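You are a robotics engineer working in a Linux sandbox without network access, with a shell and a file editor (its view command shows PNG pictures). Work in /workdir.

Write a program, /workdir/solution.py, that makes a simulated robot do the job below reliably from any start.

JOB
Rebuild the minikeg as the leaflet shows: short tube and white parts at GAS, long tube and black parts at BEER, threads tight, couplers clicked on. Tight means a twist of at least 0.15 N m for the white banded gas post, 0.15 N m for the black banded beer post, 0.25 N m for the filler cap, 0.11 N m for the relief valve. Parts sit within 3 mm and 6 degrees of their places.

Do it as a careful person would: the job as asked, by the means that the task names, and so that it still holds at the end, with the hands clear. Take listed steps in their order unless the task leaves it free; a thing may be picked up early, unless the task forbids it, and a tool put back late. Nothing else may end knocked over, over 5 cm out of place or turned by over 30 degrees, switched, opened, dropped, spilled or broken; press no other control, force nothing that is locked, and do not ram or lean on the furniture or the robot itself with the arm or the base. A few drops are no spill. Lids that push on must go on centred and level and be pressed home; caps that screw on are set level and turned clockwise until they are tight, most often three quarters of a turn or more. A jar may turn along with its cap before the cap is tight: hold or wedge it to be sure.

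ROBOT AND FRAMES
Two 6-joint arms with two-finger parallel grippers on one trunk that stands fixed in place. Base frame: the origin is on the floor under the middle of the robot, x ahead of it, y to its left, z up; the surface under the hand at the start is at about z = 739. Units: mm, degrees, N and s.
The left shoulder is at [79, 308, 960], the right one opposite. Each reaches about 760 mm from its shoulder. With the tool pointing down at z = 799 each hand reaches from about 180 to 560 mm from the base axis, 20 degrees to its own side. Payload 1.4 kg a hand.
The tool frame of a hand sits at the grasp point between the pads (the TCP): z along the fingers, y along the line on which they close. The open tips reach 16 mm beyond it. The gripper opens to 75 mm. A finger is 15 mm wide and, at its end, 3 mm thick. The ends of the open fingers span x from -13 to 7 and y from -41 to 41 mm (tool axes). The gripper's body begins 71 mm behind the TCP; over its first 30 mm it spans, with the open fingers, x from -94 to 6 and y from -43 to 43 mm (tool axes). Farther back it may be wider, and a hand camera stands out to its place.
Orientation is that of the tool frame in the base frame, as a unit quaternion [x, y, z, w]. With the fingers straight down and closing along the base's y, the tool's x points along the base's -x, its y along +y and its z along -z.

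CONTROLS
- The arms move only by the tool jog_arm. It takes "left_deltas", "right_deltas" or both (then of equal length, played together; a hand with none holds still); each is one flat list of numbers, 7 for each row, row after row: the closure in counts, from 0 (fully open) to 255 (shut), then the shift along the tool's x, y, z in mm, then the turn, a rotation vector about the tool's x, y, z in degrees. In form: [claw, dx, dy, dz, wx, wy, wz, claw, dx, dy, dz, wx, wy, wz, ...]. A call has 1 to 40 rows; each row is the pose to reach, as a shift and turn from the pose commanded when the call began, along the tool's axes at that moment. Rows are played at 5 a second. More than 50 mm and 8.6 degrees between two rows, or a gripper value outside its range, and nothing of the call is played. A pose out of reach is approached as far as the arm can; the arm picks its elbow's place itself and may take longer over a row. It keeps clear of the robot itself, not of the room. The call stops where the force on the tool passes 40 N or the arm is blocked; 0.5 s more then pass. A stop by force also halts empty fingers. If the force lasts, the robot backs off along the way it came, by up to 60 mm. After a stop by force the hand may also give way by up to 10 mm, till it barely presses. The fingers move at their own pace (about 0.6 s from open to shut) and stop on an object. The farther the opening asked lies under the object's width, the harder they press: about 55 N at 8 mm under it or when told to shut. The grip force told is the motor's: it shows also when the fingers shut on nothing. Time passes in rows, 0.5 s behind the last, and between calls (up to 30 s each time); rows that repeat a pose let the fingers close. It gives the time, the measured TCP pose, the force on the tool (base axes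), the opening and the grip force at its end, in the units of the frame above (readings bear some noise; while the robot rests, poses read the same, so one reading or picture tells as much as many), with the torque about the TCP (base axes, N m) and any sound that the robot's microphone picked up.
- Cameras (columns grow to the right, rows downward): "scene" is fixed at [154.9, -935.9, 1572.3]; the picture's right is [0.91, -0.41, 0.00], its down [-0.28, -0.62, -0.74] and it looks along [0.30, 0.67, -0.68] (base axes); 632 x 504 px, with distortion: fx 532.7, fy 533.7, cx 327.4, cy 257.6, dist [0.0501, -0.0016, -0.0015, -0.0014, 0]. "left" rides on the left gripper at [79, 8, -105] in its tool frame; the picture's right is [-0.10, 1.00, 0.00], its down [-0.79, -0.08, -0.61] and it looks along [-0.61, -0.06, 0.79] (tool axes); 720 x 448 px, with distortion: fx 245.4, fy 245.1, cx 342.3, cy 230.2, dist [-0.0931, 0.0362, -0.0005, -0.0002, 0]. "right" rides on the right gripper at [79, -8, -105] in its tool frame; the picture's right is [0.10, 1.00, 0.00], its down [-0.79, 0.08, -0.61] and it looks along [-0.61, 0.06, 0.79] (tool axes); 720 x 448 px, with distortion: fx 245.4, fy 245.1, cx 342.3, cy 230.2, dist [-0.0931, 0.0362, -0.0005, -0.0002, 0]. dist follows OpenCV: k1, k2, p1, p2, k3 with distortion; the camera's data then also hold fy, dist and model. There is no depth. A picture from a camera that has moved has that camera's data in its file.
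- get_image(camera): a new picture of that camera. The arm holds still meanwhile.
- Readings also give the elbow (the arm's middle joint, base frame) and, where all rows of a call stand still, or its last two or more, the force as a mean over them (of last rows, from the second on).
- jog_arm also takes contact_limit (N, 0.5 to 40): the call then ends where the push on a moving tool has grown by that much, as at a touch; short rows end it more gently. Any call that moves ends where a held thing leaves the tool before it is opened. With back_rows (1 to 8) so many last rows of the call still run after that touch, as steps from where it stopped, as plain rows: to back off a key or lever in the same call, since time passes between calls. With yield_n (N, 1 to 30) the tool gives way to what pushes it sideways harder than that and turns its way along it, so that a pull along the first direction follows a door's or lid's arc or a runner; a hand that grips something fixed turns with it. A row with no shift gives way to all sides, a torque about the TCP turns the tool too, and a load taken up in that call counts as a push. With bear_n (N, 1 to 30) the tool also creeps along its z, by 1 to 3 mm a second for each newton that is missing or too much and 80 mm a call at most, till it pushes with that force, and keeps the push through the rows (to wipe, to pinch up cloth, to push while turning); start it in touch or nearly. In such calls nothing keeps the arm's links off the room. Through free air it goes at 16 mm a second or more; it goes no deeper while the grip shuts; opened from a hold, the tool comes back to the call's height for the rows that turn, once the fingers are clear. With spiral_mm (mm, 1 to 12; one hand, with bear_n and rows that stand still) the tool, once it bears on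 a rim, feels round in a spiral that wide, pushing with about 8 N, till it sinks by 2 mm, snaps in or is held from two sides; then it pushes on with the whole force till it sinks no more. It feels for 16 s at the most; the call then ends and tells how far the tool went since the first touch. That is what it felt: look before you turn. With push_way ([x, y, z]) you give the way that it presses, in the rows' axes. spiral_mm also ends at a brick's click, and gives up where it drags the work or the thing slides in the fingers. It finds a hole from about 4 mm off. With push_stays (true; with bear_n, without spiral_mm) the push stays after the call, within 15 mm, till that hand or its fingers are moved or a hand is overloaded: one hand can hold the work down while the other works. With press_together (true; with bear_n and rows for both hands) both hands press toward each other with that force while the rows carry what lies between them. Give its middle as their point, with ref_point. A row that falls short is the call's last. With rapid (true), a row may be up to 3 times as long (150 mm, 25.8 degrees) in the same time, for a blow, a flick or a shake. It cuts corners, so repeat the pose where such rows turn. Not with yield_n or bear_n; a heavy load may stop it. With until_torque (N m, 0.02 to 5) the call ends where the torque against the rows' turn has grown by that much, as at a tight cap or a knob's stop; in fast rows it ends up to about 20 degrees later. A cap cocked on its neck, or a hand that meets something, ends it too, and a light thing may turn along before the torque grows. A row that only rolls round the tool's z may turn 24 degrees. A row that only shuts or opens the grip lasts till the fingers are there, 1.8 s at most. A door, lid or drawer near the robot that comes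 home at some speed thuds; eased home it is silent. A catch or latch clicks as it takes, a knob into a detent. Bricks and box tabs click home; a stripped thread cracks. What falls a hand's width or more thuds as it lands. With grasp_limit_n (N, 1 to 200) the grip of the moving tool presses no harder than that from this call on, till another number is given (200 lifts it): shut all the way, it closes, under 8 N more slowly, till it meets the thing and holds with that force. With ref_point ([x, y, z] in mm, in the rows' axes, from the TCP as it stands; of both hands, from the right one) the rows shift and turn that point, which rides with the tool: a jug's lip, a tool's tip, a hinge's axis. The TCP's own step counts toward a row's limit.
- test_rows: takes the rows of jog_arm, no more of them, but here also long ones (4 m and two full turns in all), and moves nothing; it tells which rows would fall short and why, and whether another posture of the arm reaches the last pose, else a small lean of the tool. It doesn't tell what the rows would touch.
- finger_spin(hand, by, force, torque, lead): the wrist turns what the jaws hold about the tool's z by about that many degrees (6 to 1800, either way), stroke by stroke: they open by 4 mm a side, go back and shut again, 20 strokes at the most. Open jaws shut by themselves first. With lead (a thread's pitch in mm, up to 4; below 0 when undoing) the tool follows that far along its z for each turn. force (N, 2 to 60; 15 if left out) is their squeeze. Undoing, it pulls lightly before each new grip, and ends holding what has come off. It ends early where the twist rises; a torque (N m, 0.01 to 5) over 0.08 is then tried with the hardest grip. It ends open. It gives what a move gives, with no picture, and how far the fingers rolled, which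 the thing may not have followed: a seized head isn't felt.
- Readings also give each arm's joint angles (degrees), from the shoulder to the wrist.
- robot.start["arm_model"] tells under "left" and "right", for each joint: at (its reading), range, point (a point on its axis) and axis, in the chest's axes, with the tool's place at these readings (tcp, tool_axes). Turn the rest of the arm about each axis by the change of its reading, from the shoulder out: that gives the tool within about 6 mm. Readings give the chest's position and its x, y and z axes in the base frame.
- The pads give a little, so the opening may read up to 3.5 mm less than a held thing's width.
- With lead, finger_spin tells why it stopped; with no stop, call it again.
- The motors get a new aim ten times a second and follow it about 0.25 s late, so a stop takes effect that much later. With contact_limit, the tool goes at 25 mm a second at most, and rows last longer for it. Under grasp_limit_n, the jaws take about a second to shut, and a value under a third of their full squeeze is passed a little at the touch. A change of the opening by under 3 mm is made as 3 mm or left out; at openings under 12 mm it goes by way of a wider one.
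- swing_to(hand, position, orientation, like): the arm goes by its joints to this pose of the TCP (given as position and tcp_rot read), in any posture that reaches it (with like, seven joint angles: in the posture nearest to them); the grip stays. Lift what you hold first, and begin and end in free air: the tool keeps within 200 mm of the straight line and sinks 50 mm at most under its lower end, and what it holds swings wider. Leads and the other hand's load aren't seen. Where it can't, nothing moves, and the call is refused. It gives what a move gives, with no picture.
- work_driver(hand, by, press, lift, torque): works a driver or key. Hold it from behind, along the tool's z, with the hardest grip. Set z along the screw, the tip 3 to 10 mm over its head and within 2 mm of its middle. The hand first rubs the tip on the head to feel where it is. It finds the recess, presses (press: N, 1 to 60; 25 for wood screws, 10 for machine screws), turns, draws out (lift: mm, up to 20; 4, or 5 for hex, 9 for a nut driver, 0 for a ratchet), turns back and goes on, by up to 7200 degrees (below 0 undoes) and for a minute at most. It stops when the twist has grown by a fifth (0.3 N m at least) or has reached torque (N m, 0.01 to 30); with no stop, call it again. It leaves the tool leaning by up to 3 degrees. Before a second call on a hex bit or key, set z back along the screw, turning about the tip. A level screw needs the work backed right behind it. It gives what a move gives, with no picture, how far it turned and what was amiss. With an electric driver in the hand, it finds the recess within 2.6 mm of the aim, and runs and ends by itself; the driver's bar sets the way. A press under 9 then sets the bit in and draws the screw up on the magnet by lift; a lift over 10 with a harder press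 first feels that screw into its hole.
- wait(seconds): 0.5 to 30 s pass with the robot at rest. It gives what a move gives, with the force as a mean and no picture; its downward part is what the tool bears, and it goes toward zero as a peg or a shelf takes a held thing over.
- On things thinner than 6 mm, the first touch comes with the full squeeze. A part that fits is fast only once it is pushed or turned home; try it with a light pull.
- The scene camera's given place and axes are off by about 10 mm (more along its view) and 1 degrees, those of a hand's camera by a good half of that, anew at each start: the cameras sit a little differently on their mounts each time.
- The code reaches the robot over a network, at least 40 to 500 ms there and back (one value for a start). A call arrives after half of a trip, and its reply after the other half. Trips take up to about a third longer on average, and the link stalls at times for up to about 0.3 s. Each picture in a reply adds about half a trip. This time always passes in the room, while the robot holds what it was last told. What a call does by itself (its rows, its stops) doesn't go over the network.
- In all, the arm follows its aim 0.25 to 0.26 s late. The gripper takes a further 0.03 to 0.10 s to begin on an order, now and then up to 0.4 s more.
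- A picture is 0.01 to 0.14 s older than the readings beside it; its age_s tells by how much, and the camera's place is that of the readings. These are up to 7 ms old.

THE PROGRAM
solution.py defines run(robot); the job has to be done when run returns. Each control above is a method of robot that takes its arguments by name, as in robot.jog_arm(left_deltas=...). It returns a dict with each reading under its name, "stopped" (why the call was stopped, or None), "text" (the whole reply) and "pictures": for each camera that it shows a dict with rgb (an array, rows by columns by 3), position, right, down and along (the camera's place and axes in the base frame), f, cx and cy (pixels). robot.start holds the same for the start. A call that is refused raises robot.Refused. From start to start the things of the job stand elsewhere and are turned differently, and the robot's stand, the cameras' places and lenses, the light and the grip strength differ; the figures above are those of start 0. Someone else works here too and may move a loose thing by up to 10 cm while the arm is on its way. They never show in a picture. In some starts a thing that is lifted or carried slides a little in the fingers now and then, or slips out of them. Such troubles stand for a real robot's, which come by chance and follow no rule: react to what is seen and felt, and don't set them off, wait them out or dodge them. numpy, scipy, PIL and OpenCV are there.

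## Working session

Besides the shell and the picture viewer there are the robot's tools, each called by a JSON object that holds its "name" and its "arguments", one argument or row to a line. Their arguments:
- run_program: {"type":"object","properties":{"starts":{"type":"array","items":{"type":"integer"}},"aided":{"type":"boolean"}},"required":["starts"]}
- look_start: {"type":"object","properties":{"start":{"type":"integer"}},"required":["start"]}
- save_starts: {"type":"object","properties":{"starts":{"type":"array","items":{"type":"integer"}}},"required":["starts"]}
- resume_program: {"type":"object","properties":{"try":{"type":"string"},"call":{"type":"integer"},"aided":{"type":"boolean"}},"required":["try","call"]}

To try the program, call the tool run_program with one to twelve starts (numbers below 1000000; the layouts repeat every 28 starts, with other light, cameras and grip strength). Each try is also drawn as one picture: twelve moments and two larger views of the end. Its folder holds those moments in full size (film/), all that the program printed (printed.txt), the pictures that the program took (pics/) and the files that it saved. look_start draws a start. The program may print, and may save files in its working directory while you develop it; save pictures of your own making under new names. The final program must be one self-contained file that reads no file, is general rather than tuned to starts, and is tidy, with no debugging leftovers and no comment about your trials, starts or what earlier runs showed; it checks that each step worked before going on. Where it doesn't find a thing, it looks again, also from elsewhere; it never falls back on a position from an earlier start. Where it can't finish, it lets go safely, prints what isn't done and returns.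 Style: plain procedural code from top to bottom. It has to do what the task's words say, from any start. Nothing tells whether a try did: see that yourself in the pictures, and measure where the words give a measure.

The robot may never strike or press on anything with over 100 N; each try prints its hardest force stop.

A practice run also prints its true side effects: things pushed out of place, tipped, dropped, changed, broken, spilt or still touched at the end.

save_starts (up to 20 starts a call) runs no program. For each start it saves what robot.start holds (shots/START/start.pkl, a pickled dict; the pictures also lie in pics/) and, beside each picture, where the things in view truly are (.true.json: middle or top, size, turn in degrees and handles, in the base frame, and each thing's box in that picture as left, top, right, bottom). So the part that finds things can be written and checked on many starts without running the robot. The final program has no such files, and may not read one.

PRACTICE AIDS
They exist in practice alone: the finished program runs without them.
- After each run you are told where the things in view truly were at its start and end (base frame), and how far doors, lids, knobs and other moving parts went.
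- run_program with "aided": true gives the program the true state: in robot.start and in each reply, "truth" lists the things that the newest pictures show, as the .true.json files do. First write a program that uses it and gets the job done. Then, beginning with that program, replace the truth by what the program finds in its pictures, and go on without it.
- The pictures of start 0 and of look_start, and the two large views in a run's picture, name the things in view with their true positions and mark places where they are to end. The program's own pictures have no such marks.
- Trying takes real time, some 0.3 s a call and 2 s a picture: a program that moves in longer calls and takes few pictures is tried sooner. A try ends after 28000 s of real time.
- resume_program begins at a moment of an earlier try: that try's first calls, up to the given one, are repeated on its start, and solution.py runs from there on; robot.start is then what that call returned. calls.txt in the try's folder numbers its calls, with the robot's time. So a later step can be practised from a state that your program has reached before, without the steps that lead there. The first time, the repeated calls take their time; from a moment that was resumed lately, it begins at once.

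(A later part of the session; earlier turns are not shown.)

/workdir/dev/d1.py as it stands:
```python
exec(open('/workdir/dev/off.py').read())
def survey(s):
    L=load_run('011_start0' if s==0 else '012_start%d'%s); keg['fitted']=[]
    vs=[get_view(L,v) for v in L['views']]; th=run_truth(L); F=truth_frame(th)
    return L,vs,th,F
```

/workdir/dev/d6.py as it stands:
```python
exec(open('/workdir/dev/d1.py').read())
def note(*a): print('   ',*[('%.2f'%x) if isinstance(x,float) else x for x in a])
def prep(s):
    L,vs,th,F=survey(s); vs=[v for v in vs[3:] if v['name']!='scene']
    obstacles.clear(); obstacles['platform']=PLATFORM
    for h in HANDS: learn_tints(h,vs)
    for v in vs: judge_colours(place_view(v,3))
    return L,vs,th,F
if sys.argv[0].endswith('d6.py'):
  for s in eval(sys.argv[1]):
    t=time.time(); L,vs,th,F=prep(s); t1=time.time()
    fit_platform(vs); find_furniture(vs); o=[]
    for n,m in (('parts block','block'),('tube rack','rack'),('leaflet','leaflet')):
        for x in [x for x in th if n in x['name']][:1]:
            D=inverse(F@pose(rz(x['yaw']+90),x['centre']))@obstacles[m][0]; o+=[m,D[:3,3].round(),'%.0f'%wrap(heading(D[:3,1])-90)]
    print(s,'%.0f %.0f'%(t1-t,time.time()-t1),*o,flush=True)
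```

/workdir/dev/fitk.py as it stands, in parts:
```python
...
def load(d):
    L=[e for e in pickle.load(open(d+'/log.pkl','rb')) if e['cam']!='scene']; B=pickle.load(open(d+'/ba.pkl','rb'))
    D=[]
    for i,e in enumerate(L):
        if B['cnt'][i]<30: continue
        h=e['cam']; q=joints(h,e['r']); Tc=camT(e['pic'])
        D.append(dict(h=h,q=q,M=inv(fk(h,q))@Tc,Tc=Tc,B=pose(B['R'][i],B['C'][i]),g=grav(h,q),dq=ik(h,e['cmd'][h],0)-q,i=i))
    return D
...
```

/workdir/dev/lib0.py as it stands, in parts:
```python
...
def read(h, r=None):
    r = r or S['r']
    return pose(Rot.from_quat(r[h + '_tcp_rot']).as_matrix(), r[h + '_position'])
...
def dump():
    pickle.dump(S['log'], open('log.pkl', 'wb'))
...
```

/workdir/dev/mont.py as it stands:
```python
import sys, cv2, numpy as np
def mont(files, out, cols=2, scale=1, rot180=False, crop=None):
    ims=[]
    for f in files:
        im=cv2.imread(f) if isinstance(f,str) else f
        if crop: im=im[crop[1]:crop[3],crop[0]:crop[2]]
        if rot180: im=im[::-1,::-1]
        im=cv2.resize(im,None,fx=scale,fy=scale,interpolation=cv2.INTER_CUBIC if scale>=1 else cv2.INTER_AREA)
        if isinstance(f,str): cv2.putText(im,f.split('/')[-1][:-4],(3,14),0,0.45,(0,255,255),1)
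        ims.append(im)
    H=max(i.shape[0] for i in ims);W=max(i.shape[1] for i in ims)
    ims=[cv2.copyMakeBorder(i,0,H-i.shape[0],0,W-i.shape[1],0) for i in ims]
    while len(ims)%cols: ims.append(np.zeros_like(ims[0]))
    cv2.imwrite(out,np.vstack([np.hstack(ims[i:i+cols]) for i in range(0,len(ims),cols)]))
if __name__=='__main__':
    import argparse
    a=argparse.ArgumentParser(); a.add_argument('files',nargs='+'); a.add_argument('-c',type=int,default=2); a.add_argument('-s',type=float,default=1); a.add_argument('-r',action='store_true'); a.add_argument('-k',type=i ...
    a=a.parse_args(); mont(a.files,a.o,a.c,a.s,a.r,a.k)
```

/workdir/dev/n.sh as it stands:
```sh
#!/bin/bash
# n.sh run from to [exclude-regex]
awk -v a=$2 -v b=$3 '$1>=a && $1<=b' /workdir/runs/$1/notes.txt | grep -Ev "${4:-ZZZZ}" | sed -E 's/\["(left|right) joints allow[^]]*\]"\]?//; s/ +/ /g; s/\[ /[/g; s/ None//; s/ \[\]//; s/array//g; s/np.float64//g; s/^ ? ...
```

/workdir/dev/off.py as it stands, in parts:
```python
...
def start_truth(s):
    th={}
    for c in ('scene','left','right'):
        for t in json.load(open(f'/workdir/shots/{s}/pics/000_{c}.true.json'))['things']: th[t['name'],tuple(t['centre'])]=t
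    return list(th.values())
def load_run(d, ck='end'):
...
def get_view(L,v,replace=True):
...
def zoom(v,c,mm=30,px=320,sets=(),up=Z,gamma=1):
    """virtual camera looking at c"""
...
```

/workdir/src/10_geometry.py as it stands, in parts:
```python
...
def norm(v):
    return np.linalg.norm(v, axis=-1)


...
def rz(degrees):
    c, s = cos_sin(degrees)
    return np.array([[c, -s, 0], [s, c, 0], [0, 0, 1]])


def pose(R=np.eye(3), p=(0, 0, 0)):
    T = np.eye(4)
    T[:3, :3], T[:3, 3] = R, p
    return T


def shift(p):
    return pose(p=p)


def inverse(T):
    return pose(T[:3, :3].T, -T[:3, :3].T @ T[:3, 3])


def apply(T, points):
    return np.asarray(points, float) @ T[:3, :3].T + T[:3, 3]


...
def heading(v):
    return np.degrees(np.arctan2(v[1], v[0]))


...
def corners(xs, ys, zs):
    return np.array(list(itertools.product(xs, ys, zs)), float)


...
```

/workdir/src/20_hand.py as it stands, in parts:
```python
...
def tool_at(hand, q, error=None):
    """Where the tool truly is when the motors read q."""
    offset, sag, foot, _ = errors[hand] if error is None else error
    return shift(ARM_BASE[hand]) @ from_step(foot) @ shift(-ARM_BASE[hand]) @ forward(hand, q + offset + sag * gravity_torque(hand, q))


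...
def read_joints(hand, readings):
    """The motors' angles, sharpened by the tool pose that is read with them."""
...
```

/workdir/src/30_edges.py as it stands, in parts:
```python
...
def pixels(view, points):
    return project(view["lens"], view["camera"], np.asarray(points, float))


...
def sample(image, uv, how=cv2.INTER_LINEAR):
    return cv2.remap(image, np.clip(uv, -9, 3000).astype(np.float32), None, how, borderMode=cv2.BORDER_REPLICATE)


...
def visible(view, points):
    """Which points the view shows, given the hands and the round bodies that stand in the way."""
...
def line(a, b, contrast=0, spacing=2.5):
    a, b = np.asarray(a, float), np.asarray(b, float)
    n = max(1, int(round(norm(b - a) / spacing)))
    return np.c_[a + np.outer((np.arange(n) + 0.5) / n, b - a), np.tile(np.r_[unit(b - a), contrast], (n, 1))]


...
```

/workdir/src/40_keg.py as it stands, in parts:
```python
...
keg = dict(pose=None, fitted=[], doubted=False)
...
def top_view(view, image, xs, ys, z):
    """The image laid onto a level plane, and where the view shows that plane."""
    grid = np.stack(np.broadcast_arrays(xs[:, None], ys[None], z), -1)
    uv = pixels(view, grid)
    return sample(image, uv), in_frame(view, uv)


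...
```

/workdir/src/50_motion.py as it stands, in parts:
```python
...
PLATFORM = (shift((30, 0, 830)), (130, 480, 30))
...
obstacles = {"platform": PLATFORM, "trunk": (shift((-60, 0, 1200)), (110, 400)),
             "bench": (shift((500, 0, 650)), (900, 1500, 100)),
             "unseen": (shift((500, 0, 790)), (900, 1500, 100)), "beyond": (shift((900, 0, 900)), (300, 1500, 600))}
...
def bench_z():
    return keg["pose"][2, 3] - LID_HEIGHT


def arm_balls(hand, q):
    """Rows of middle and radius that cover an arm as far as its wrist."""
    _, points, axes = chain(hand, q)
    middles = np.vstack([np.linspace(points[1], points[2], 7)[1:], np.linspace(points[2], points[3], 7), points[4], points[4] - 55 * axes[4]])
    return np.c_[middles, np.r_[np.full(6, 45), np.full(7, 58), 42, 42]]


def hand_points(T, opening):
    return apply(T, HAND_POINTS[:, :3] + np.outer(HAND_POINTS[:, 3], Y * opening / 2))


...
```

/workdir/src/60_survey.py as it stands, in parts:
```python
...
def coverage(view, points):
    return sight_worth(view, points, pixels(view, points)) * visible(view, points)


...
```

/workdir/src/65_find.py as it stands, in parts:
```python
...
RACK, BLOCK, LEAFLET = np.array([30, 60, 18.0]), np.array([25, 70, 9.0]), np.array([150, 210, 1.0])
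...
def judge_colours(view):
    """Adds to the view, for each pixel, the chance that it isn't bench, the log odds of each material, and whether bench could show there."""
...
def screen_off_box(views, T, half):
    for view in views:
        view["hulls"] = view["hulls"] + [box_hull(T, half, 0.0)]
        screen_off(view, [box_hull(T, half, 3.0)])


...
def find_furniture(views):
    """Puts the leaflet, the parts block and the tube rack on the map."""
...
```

```bash
cd /workdir && cat > dev/w1.py <<'E'
exec(open('/workdir/dev/d6.py').read())
def note(*a): pass
ims=[]; out={}
for s in range(13):
    L,vs,th,F=prep(s); find_furniture(vs)
    T=obstacles['leaflet'][0]@shift(85*Z); foot=apply(T,-X*LEAFLET[0]); G=pose(rz(heading(T[:3,1])-90),np.r_[foot[:2],bench_z()])
    xs,ys=np.arange(250,-750,-5.),np.arange(1000,-700,-5.)
    grid=apply(G,corners(xs,ys,[0])); st=[]
    for v in vs:
        ok=visible(v,grid).reshape(len(xs),-1); im=sample(v['rgb'],pixels(v,grid.reshape(len(xs),-1,3))); im[~ok]=np.nan; st.append(im)
    im=np.nan_to_num(np.nanmedian(st,0))[...,::-1].clip(0,255).astype(np.uint8).copy()
    for y in range(-600,1001,100): cv2.line(im,(int((1000-y)/5),0),(int((1000-y)/5),4+6*(y%500==0)),(0,255,0))
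    for x in range(-700,251,100): cv2.line(im,(0,int((250-x)/5)),(4+6*(x%500==0),int((250-x)/5)),(0,255,0))
    ims.append(im); out[s]=(G,F,th)
    print(s,G[:2,3].round(),round(heading(G[:3,0]),1),'keg',apply(inverse(G),keg['pose'][:3,3]).round(),'robot',apply(inverse(G),np.zeros(3))[:2].round(),flush=True)
mont(ims,'tmp/a.png',4,1.4); pickle.dump(out,open('tmp/w1.pkl','wb'))
E
python3 -W ignore dev/w1.py
```

```text
0 [ 550. -532.] 3.7 keg [-219.  417.  129.] robot [-514.  566.]
1 [ 641. -354.] 5.8 keg [-183.  322.  129.] robot [-601.  417.]
2 [ 690. -435.] -11.3 keg [-275.  216.  129.] robot [-761.  291.]
3 [ 654. -214.] 0.7 keg [-284.  164.  129.] robot [-651.  222.]
4 [ 582. -241.] -4.1 keg [-290.  304.  129.] robot [-598.  199.]
5 [ 673. -300.] 14.4 keg [-214.  362.  129.] robot [-577.  457.]
6 [ 598. -313.] 3.8 keg [-251.  252.  129.] robot [-576.  352.]
7 [ 584. -308.] 1.1 keg [-257.  192.  129.] robot [-578.  319.]
8 [ 533. -371.] -5.0 keg [-173.  298.  129.] robot [-564.  322.]
9 [ 638. -408.] 3.3 keg [-241.  356.  129.] robot [-614.  444.]
10 [ 539. -471.] -5.4 keg [-154.  316.  129.] robot [-581.  419.]
11 [ 672. -391.] 1.2 keg [-266.  218.  129.] robot [-663.  405.]
12 [ 696. -339.] -6.2 keg [-339.  261.  129.] robot [-729.  261.]
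```

View /workdir/tmp/a.png

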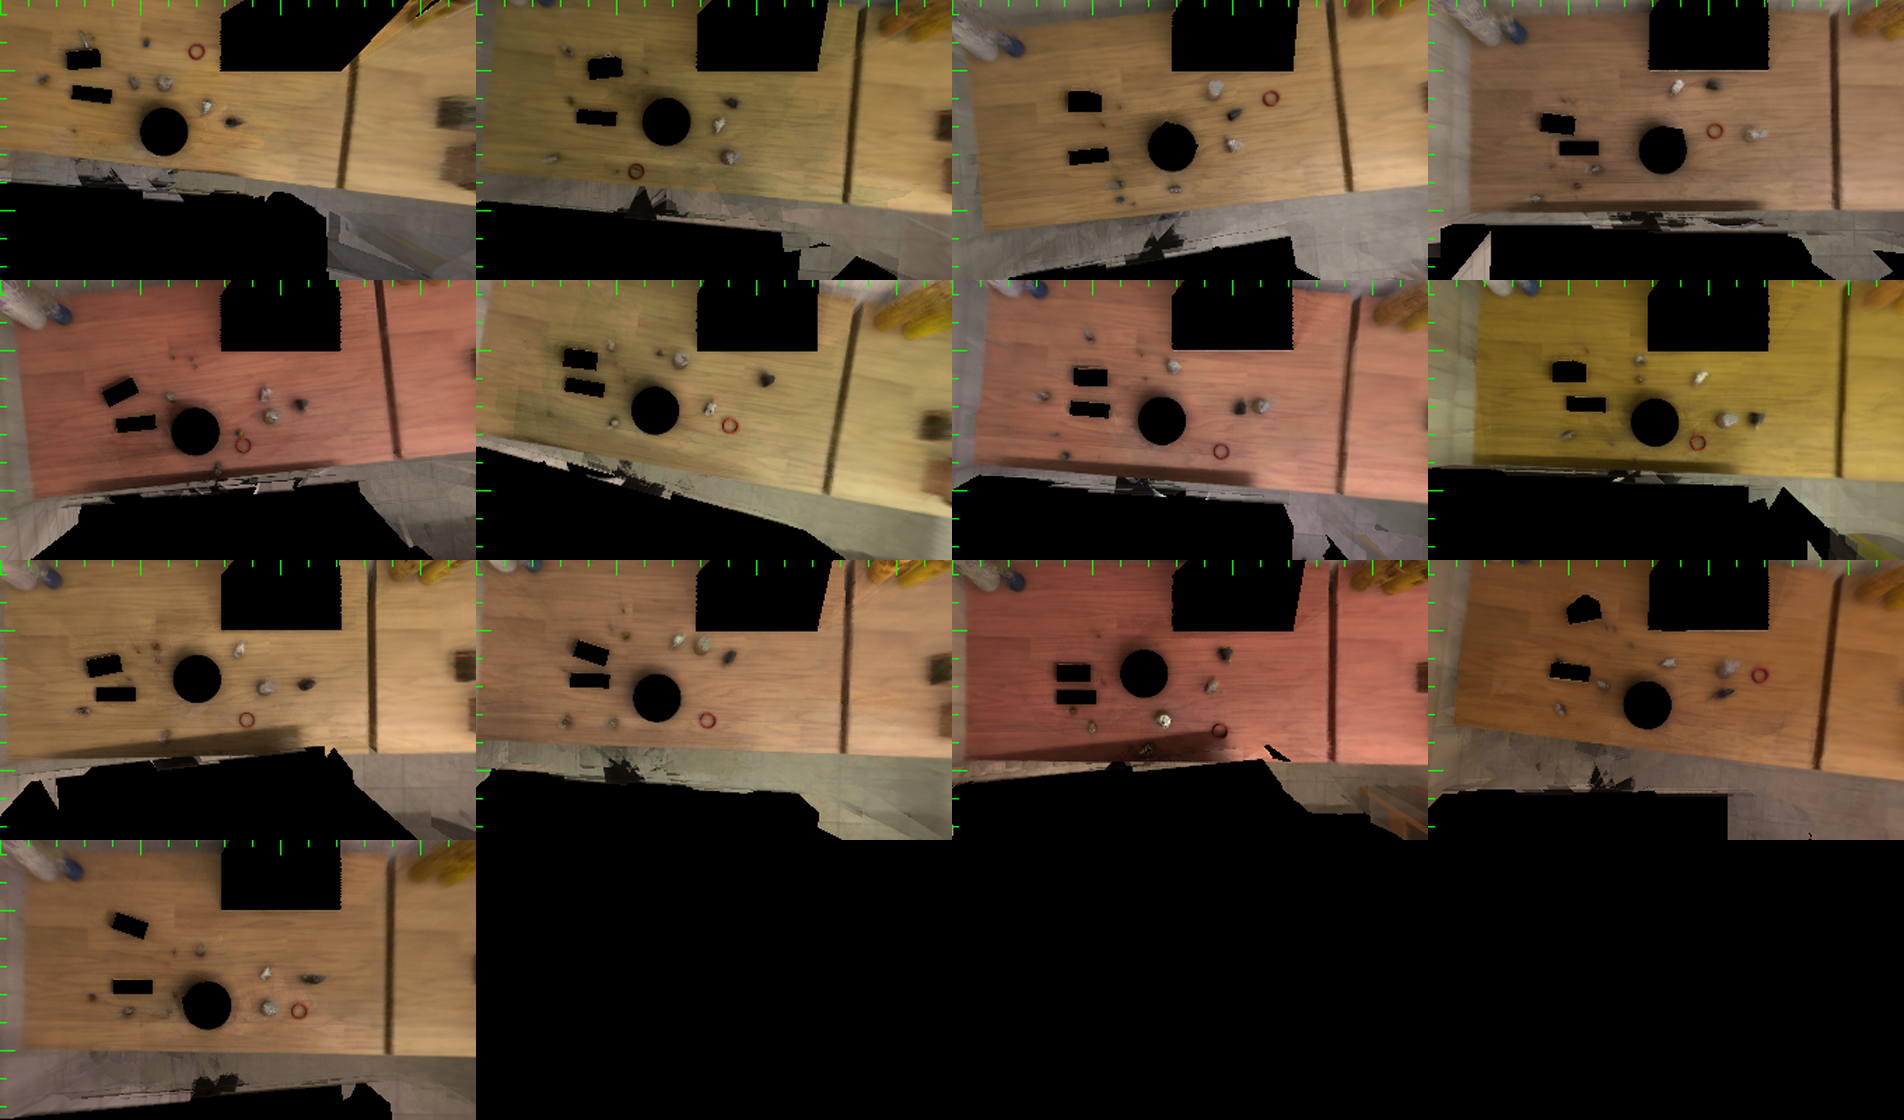

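```bash
cd /workdir && cp -r src tmp/src_bak2 && cat > dev/w2.py <<'E'
exec(open('/workdir/dev/d6.py').read())
def note(*a): pass
BENCH_TOP=np.array([375,645,100.])
def find_bench(views):
    cell = 5.0
    xs, ys = np.arange(0, 700, cell), np.arange(-1100, 900, cell)
    total, count = 0, 0.5
    for view in views:
        flat, shown = top_view(view, np.dstack([(0.5 - view["strange"]) * view["open"], view["open"]]).astype(np.float32), xs, ys, bench_z())
        total, count = total + flat[..., 0] * shown, count + flat[..., 1] * shown
    wood, guesses = (total / count).ravel(), []
    step = np.r_[np.ones(4), -np.ones(4)]
    for yaw in np.arange(-20, 20, 0.5):
        ahead, aside = (np.rint(corners(xs, ys, [0]) @ rz(yaw) / cell).astype(int) + 300).T[:2]
        front, side = [np.convolve(np.bincount(each, wood, 600), step, "same") for each in (ahead, aside)]
        ends = np.roll(side, int(2 * BENCH_TOP[1] / cell)) - side
        guesses.append((front.max() + ends.max(), yaw, cell * (front.argmax() - 300), cell * (ends.argmax() - 300), cell*(side.argmin()-300), cell*(side.argmax()-300),front.max(),side.min(),side.max()))
    return max(guesses), (total/count)
ims=[]
for s in range(13):
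    L,vs,th,F=prep(s)
    for n in (14,99):
        w=vs[:n]
        if n==14: screen_off_box(vs,*PLATFORM)
        g,m=find_bench(w); print(s,len(w),np.round(g,1),flush=True)
        if n==14: ims.append(cv2.cvtColor((m[::-1,::-1]*250+128).astype(np.uint8),8))
mont(ims,'tmp/a.png',4)
E
python3 -W ignore dev/w2.py
```

```text
0 14 [1294.2   -3.5  185.   545.   555.  -745.   938.6 -196.1  178.9]
0 28 [1367.1   -3.5  190.   545.   545.  -745.   973.6 -206.8  186.8]
1 14 [1484.     0.5  190.   590.   590.  -705.   980.1 -299.   229.7]
1 29 [1526.9    0.5  190.   590.   590.  -705.  1007.9 -274.9  247.6]
2 14 [1357.2   -5.   250.   570.   570.  -725.   994.7 -217.3  174.1]
2 30 [1470.9   -5.   250.   565.  -755.  -725.  1059.5 -212.4  219.9]
3 14 [1359.1    1.   150.   630.   630.  -660.   803.5 -320.6  235. ]
3 30 [1427.9    1.   150.   630.   625.  -660.   918.  -270.   257.7]
4 14 [1110.     2.   145.   670.   670.  -620.   640.9 -281.8  187.3]
4 30 [1556.8    2.   145.   670.   670.  -620.  1017.7 -286.2  252.8]
5 14 [1237.5    4.   185.   630.  -685.  -660.   968.3 -219.9  214.6]
5 30 [1605.4    4.   185.   625.   620.  -660.  1105.4 -286.   231.4]
6 14 [1251.8   -1.   130.   585.   590.   905.   834.1 -282.   185.3]
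6 31 [1396.1   -1.   130.   580.   580.  -710.   947.7 -236.7  211.7]
7 14 [1095.7   -1.5  155.   530.  -785.  -765.   816.8 -185.3  187.3]
7 31 [1363.3   -1.   155.   525.   525.  -765.   866.8 -274.4  222.1]
8 14 [1080.7   -4.   120.   650.   660.  -640.   609.4 -277.8  236.4]
8 30 [1297.6   -4.5  120.   655.  -660.  -635.   763.5 -294.5  289.4]
9 14 [1460.4    1.   205.   565.   565.  -730.  1034.3 -310.6  120.4]
9 29 [1589.2    1.   205.   565.   565.  -725.  1093.3 -296.8  199.1]
10 14 [1001.6   -5.5  120.   535.   540.  -760.   491.  -300.5  263.1]
10 29 [1187.1   -6.   120.   535.  -780.  -755.   635.  -301.4  293.4]
11 14 [1110.3   -6.   265.   550.   550.  -745.   721.9 -224.5  166.8]
11 29 [1303.6   -6.   265.   545.   550.  -745.   862.6 -220.1  224.5]
12 14 [1523.6   -7.5  225.   665.  -650.  -625.  1059.7 -269.2  274.2]
12 30 [1537.3   -7.5  225.   665.  -650.  -625.  1094.5 -271.8  282.5]
```

View /workdir/tmp/a.png

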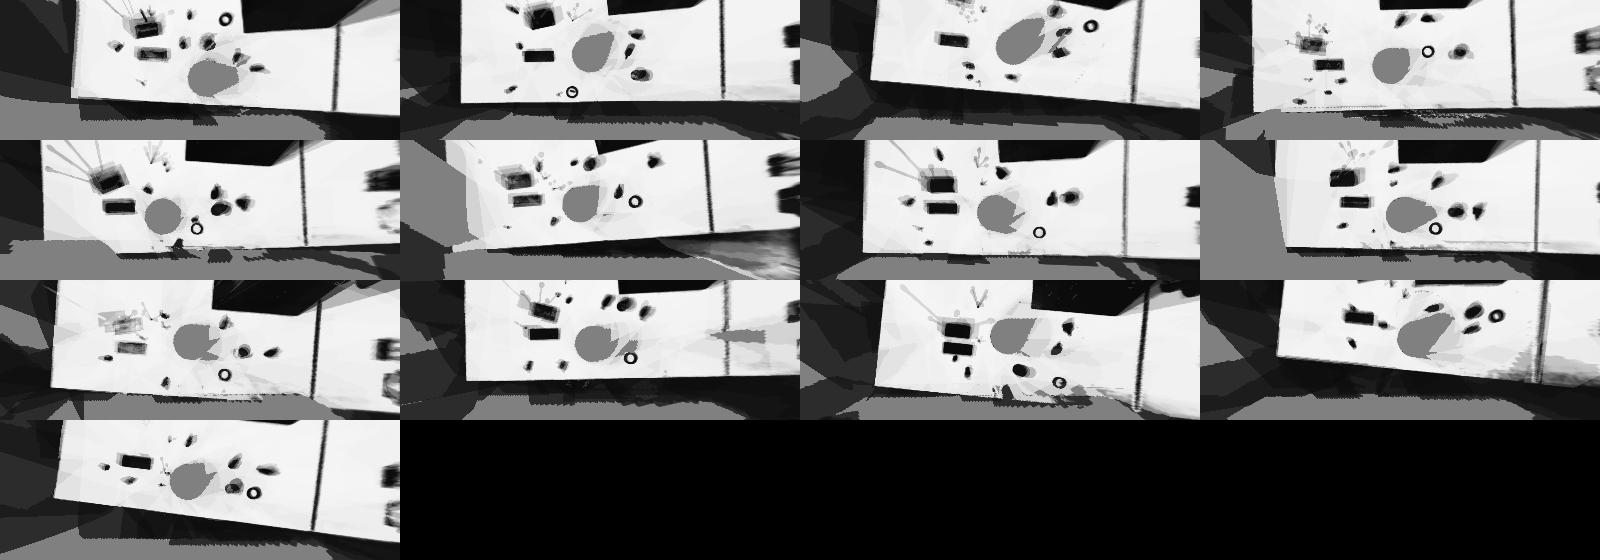

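```bash
cd /workdir && cat > tmp/q.py <<'E'
exec(open('/workdir/dev/off.py').read())
for run,yaw,y0 in (('034_start0',-3.5,545),('034_start6',-1,582),('034_start11',-6,548)):
    L=load_run(run)
    for c in L['calls']:
        r=c['r']
        if r.get('stopped') and 'left hand' in r['stopped'] and 'held' not in r['stopped']:
            q=read_joints('left',r); B=arm_balls('left',q); H=hand_points(tool_at('left',q),r['left_gripper_width'])
            print(run,c['n'],'arm',((B[:,:3]@rz(yaw))[:,1]+B[:,3]-y0).max().round(),((B[:,:3]@rz(yaw))[:,1]+B[:,3]-y0).argmax(),'hand',((H@rz(yaw))[:,1]-y0).max().round(),r['left_force'])
import collections
for s in range(30):
    th=start_truth(s); st=pickle.load(open('shots/%d/start.pkl'%s,'rb'))
    print(s,st['left_position'],[(t['name'][:5],t['centre'],t['tilt']) for t in th if 'tube' in t['name']])
E
python3 tmp/q.py | sed 's/\.0//g'; dev/n.sh 034_start12 0 140 | head -30
```

```text
034_start0 40 arm 62 14 hand 46 [-0.2, -0.5, -1]
034_start0 43 arm 60 14 hand 51 [-9, -5.2, -3.8]
034_start6 407 arm 57 14 hand 36 [2.8, 0.7, 1.6]
034_start6 520 arm -270 0 hand -554 [0.1, -0.1, 0.3]
034_start11 643 arm 49 14 hand 40 [-0.2, 0.6, 1.1]
034_start11 648 arm 49 14 hand 36 [0, -2.2, -1.4]
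034_start11 692 arm 49 14 hand 49 [-1.1, -0.8, 1.4]
034_start11 749 arm 49 14 hand 41 [4.6, -0.5, 4.2]
0 [292, 415.7, 991.8] [('short', [618, 175, 744], 87), ('long ', [542, 202, 810], 0), ('tube ', [548, 171, 757], 0)]
1 [331.5, 212.8, 995.3] [('short', [603, 30, 765], 0), ('long ', [595, 210, 810], 0), ('tube ', [601, 179, 757], 0)]
2 [267.8, 60, 999.3] [('short', [583, 64, 769], 0), ('long ', [683, 149, 814], 0)]
3 [278.4, 183.1, 1027.7] [('short', [537, 289, 759], 0), ('long ', [458, 343, 804], 0), ('tube ', [454, 312, 751], 0)]
4 [287.5, 171, 997.5] [('short', [587, 134, 768], 0), ('long ', [473, 363, 813], 0), ('tube ', [484, 333, 760], 0)]
5 [246.7, 478.1, 1020.8] [('short', [454, 134, 773], 0), ('long ', [476, 338, 818], 0), ('tube ', [482, 307, 765], 0)]
6 [308.5, 124.7, 992.5] [('short', [570, 8, 762], 0), ('long ', [478, 216, 807], 0), ('tube ', [479, 184, 754], 0)]
7 [266.3, 56.2, 992.7] [('short', [558, 132, 763], 0), ('long ', [478, 225, 808], 0), ('tube ', [479, 193, 755], 0)]
8 [281.4, 433.5, 989.8] [('short', [504, 126, 764], 0), ('long ', [468, 285, 809], 0), ('tube ', [471, 253, 756], 0)]
9 [270.4, 450.1, 988.7] [('short', [687, 81, 761], 0), ('long ', [539, 216, 806], 0), ('tube ', [531, 185, 753], 0)]
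10 [269.9, 48.7, 997.9] [('short', [563, 1, 767], 0), ('long ', [445, 134, 812], 0), ('tube ', [442, 102, 759], 0)]
11 [299.8, 394.4, 995.3] [('short', [685, -44, 770], 0), ('long ', [731, 71, 815], 0)]
12 [262.5, 80.9, 1013.2] [('short', [438, 77, 761], 0), ('long ', [716, 241, 806], 0)]
13 [288.1, 424.9, 999.5] [('short', [736, 50, 774], 0), ('long ', [583, 99, 819], 0)]
14 [303.1, 137.2, 992.5] [('short', [629, -11, 762], 0), ('long ', [529, 232, 807], 0), ('tube ', [541, 203, 754], 0)]
15 [265.3, 456.5, 997.2] [('short', [608, 52, 771], 0), ('long ', [658, 172, 816], 0)]
16 [287.4, 422.2, 1013.6] [('short', [595, 60, 762], 0), ('long ', [601, 209, 807], 0)]
17 [291, 161.6, 992.6] [('short', [609, 22, 763], 0), ('long ', [572, 246, 808], 0), ('tube ', [579, 215, 755], 0)]
18 [271.6, 5, 1001.4] [('short', [495, -11, 771], 0), ('long ', [682, 85, 816], 0)]
19 [247.8, 313.8, 878.5] [('short', [398, 132, 757], 0), ('long ', [517, 177, 802], 0), ('tube ', [502, 148, 749], 0)]
20 [260.4, 80, 1003.5] [('short', [549, -3, 773], 0), ('long ', [472, 200, 818], 0), ('tube ', [460, 171, 765], 0)]
21 [301.3, 140, 1002.8] [('short', [611, 97, 773], 0), ('long ', [510, 239, 818], 0), ('tube ', [515, 207, 765], 0)]
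22 [285.2, 172.5, 1013.9] [('short', [357, 199, 756], 0), ('long ', [520, 335, 801], 0), ('tube ', [522, 303, 748], 0)]
23 [266, 52.7, 997.3] [('short', [537, 16, 767], 0), ('long ', [642, 149, 812], 0), ('tube ', [629, 120, 759], 0)]
24 [279.4, 179.9, 1030.2] [('short', [292, 205, 767], 0), ('long ', [510, 283, 812], 0), ('tube ', [494, 255, 759], 0)]
25 [273.3, 27, 993.5] [('short', [517, 27, 762], 0), ('long ', [529, 188, 807], 0), ('tube ', [530, 156, 754], 0)]
26 [280.7, 432.8, 992.8] [('short', [513, 285, 766], 0), ('long ', [558, 225, 811], 0), ('tube ', [558, 193, 758], 0)]
27 [260.8, 462.3, 988.4] [('short', [503, 109, 762], 0), ('long ', [597, 315, 807], 0), ('tube ', [590, 283, 754], 0)]
28 [266.3, 65.1, 994.1] [('short', [618, 175, 743], 87), ('long ', [542, 202, 809], 0), ('tube ', [548, 171, 756], 0)]
29 [286.6, 168.6, 987] [('short', [603, 30, 757], 0), ('long ', [595, 210, 802], 0), ('tube ', [601, 179, 749], 0)]
64 platform 0.52 1051 [-5.78 0. -4.21 0. 0. -1.11]
64 box [150. 210. 1.] 0.74
64 box [25. 70. 9.] 0.61
64 box [30. 60. 18.] 0.56
64 survey 29 ['long tube'] [[714. -564. 873.]
78 platform 0.50 1145 [-5.77 0. -3.93 0. 0. -1.1 ]
78 box [150. 210. 1.] 0.75
78 box [25. 70. 9.] 0.63
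78 box [30. 60. 18.] 0.56
78 survey 35 [[298. -685. 742.]]
78 CHECKPOINT survey
78 MAP ring 2 cap 2 beer co 2 valve 3 beer po 2 gas cou 2 gas pos 3 short t 1 gas pop 2 beer po 2 long tu 1008
78 PLAN short tube ('left', ([30, 0]), (6.4)) ('left', ([30, 0]), (6.4))
82 pick fit short tube 35.66 [-0.6 -1.21 -0.42 -0.19 0.05 0. ]
85 pick fit short tube 25.53 [-0.49 0.56 -0.09 0.02 0.16 0. ]
89 at grasp [0.97 -0.25 0.2 -0.09 -0.02 0.01] width 12.50
96 anchor left 0.75 245 [0.57 0.41 0.58 -0.17 -0.38 -0.1 ]
96 anchor right 0.80 269 [0.89 -0.39 0.03 0.09 0.03 0.02]
96 held fit 57.46 [-0.4 0.14 0.98 0.27 0.76 -0.23]
96 versus short tube end [-46.95 -28.88 27.88] tilt 1/1 err [-0.66 0.6 -0.12]
99 anchor left 0.72 248 [0.57 -0.01 0.56 -0.27 -0.39 -0.1 ]
99 anchor right 0.79 270 [1.1 -0.39 -0.12 0.12 0.01 -0.01]
99 held fit 63.69 [0.03 0.09 -0.21 0.38 0.12 -0.41]
99 versus short tube end [-47.47 -27.37 19.17] tilt 1/0 err [-0.8 0.05 0.17]
107 lower 7 tip [0.32 -0.49 6.85] axis [-0.17 -0.44] F [-1.4, 1.3, 0.6] w 12.50
109 anchor left 0.71 249 [0.07 -0.19 0.31 -0.09 -0.29 -0.08]
109 anchor right 0.79 263 [1.05 -0.48 -0.17 0.14 -0.02 0.01]
109 held fit 55.81 [0.2 0.09 -0.02 -0.19 -0.18 -0. ]
109 versus short tube end [-47.39 -28.42 7.01] tilt 0/1 err [-0.65 0.03 0.01]
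110 lower -24 tip [0.99 -0.28 -23.13] axis [-0.22 -0.03] F [-0.2, 0.1, 1.0] w 12.50
```

```bash
cd /workdir && cat > dev/sv.py <<'E'
# sv.py run nmax x y z [mm] : zooms on a spot in survey views
exec(open('/workdir/dev/off.py').read())
L=load_run(sys.argv[1],sys.argv[2]); a,b=map(int,sys.argv[3].split('-')); P=np.array(sys.argv[4:7],float); mm=float(sys.argv[7]) if len(sys.argv)>7 else 90
vs=[get_view(L,v) for v in L['views'] if a<=v['n']<=b and v['name']!='scene']
print({k:(o[0][:3,3].round(),round(heading(o[0][:3,0]))) for k,o in obstacles.items() if k in('rack','block')})
ims=[]
for v in sorted(vs,key=lambda v:norm(v['camera'][:3,3]-P)):
    if visible(v,P[None])[0] and len(ims)<16:
        judge_colours(v); print(v['n'],(v['camera'][:3,3]-P).round(),coverage(v,P[None]).round(2),end='; ')
        ims+=[zoom(v,P,mm,230,gamma=.8),zoom(dict(v,rgb=np.dstack([v['strange'],v['strange'],1-v['open']]).astype(np.float32)*255),P,mm,230)]
mont(ims,'tmp/a.png',8)
E
python3 dev/sv.py 034_start12 survey 4-64 716 241 860
```

```text
{'block': (array([483., 214., 744.]), -7), 'rack': (array([700., 201., 752.]), -25)}
43 [-319. -110.  131.] [0.]; 47 [-338.  121.  121.] [0.]; 41 [-353.   37.  160.] [0.03]; 37 [-312.  233.  180.] [0.03]; 45 [-327. -260.  137.] [0.]; 12 [-279. -309.  271.] [0.07]; 14 [-448. -123.  176.] [0.]; 8 [-207. -446.  123.] [0.]; 
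```

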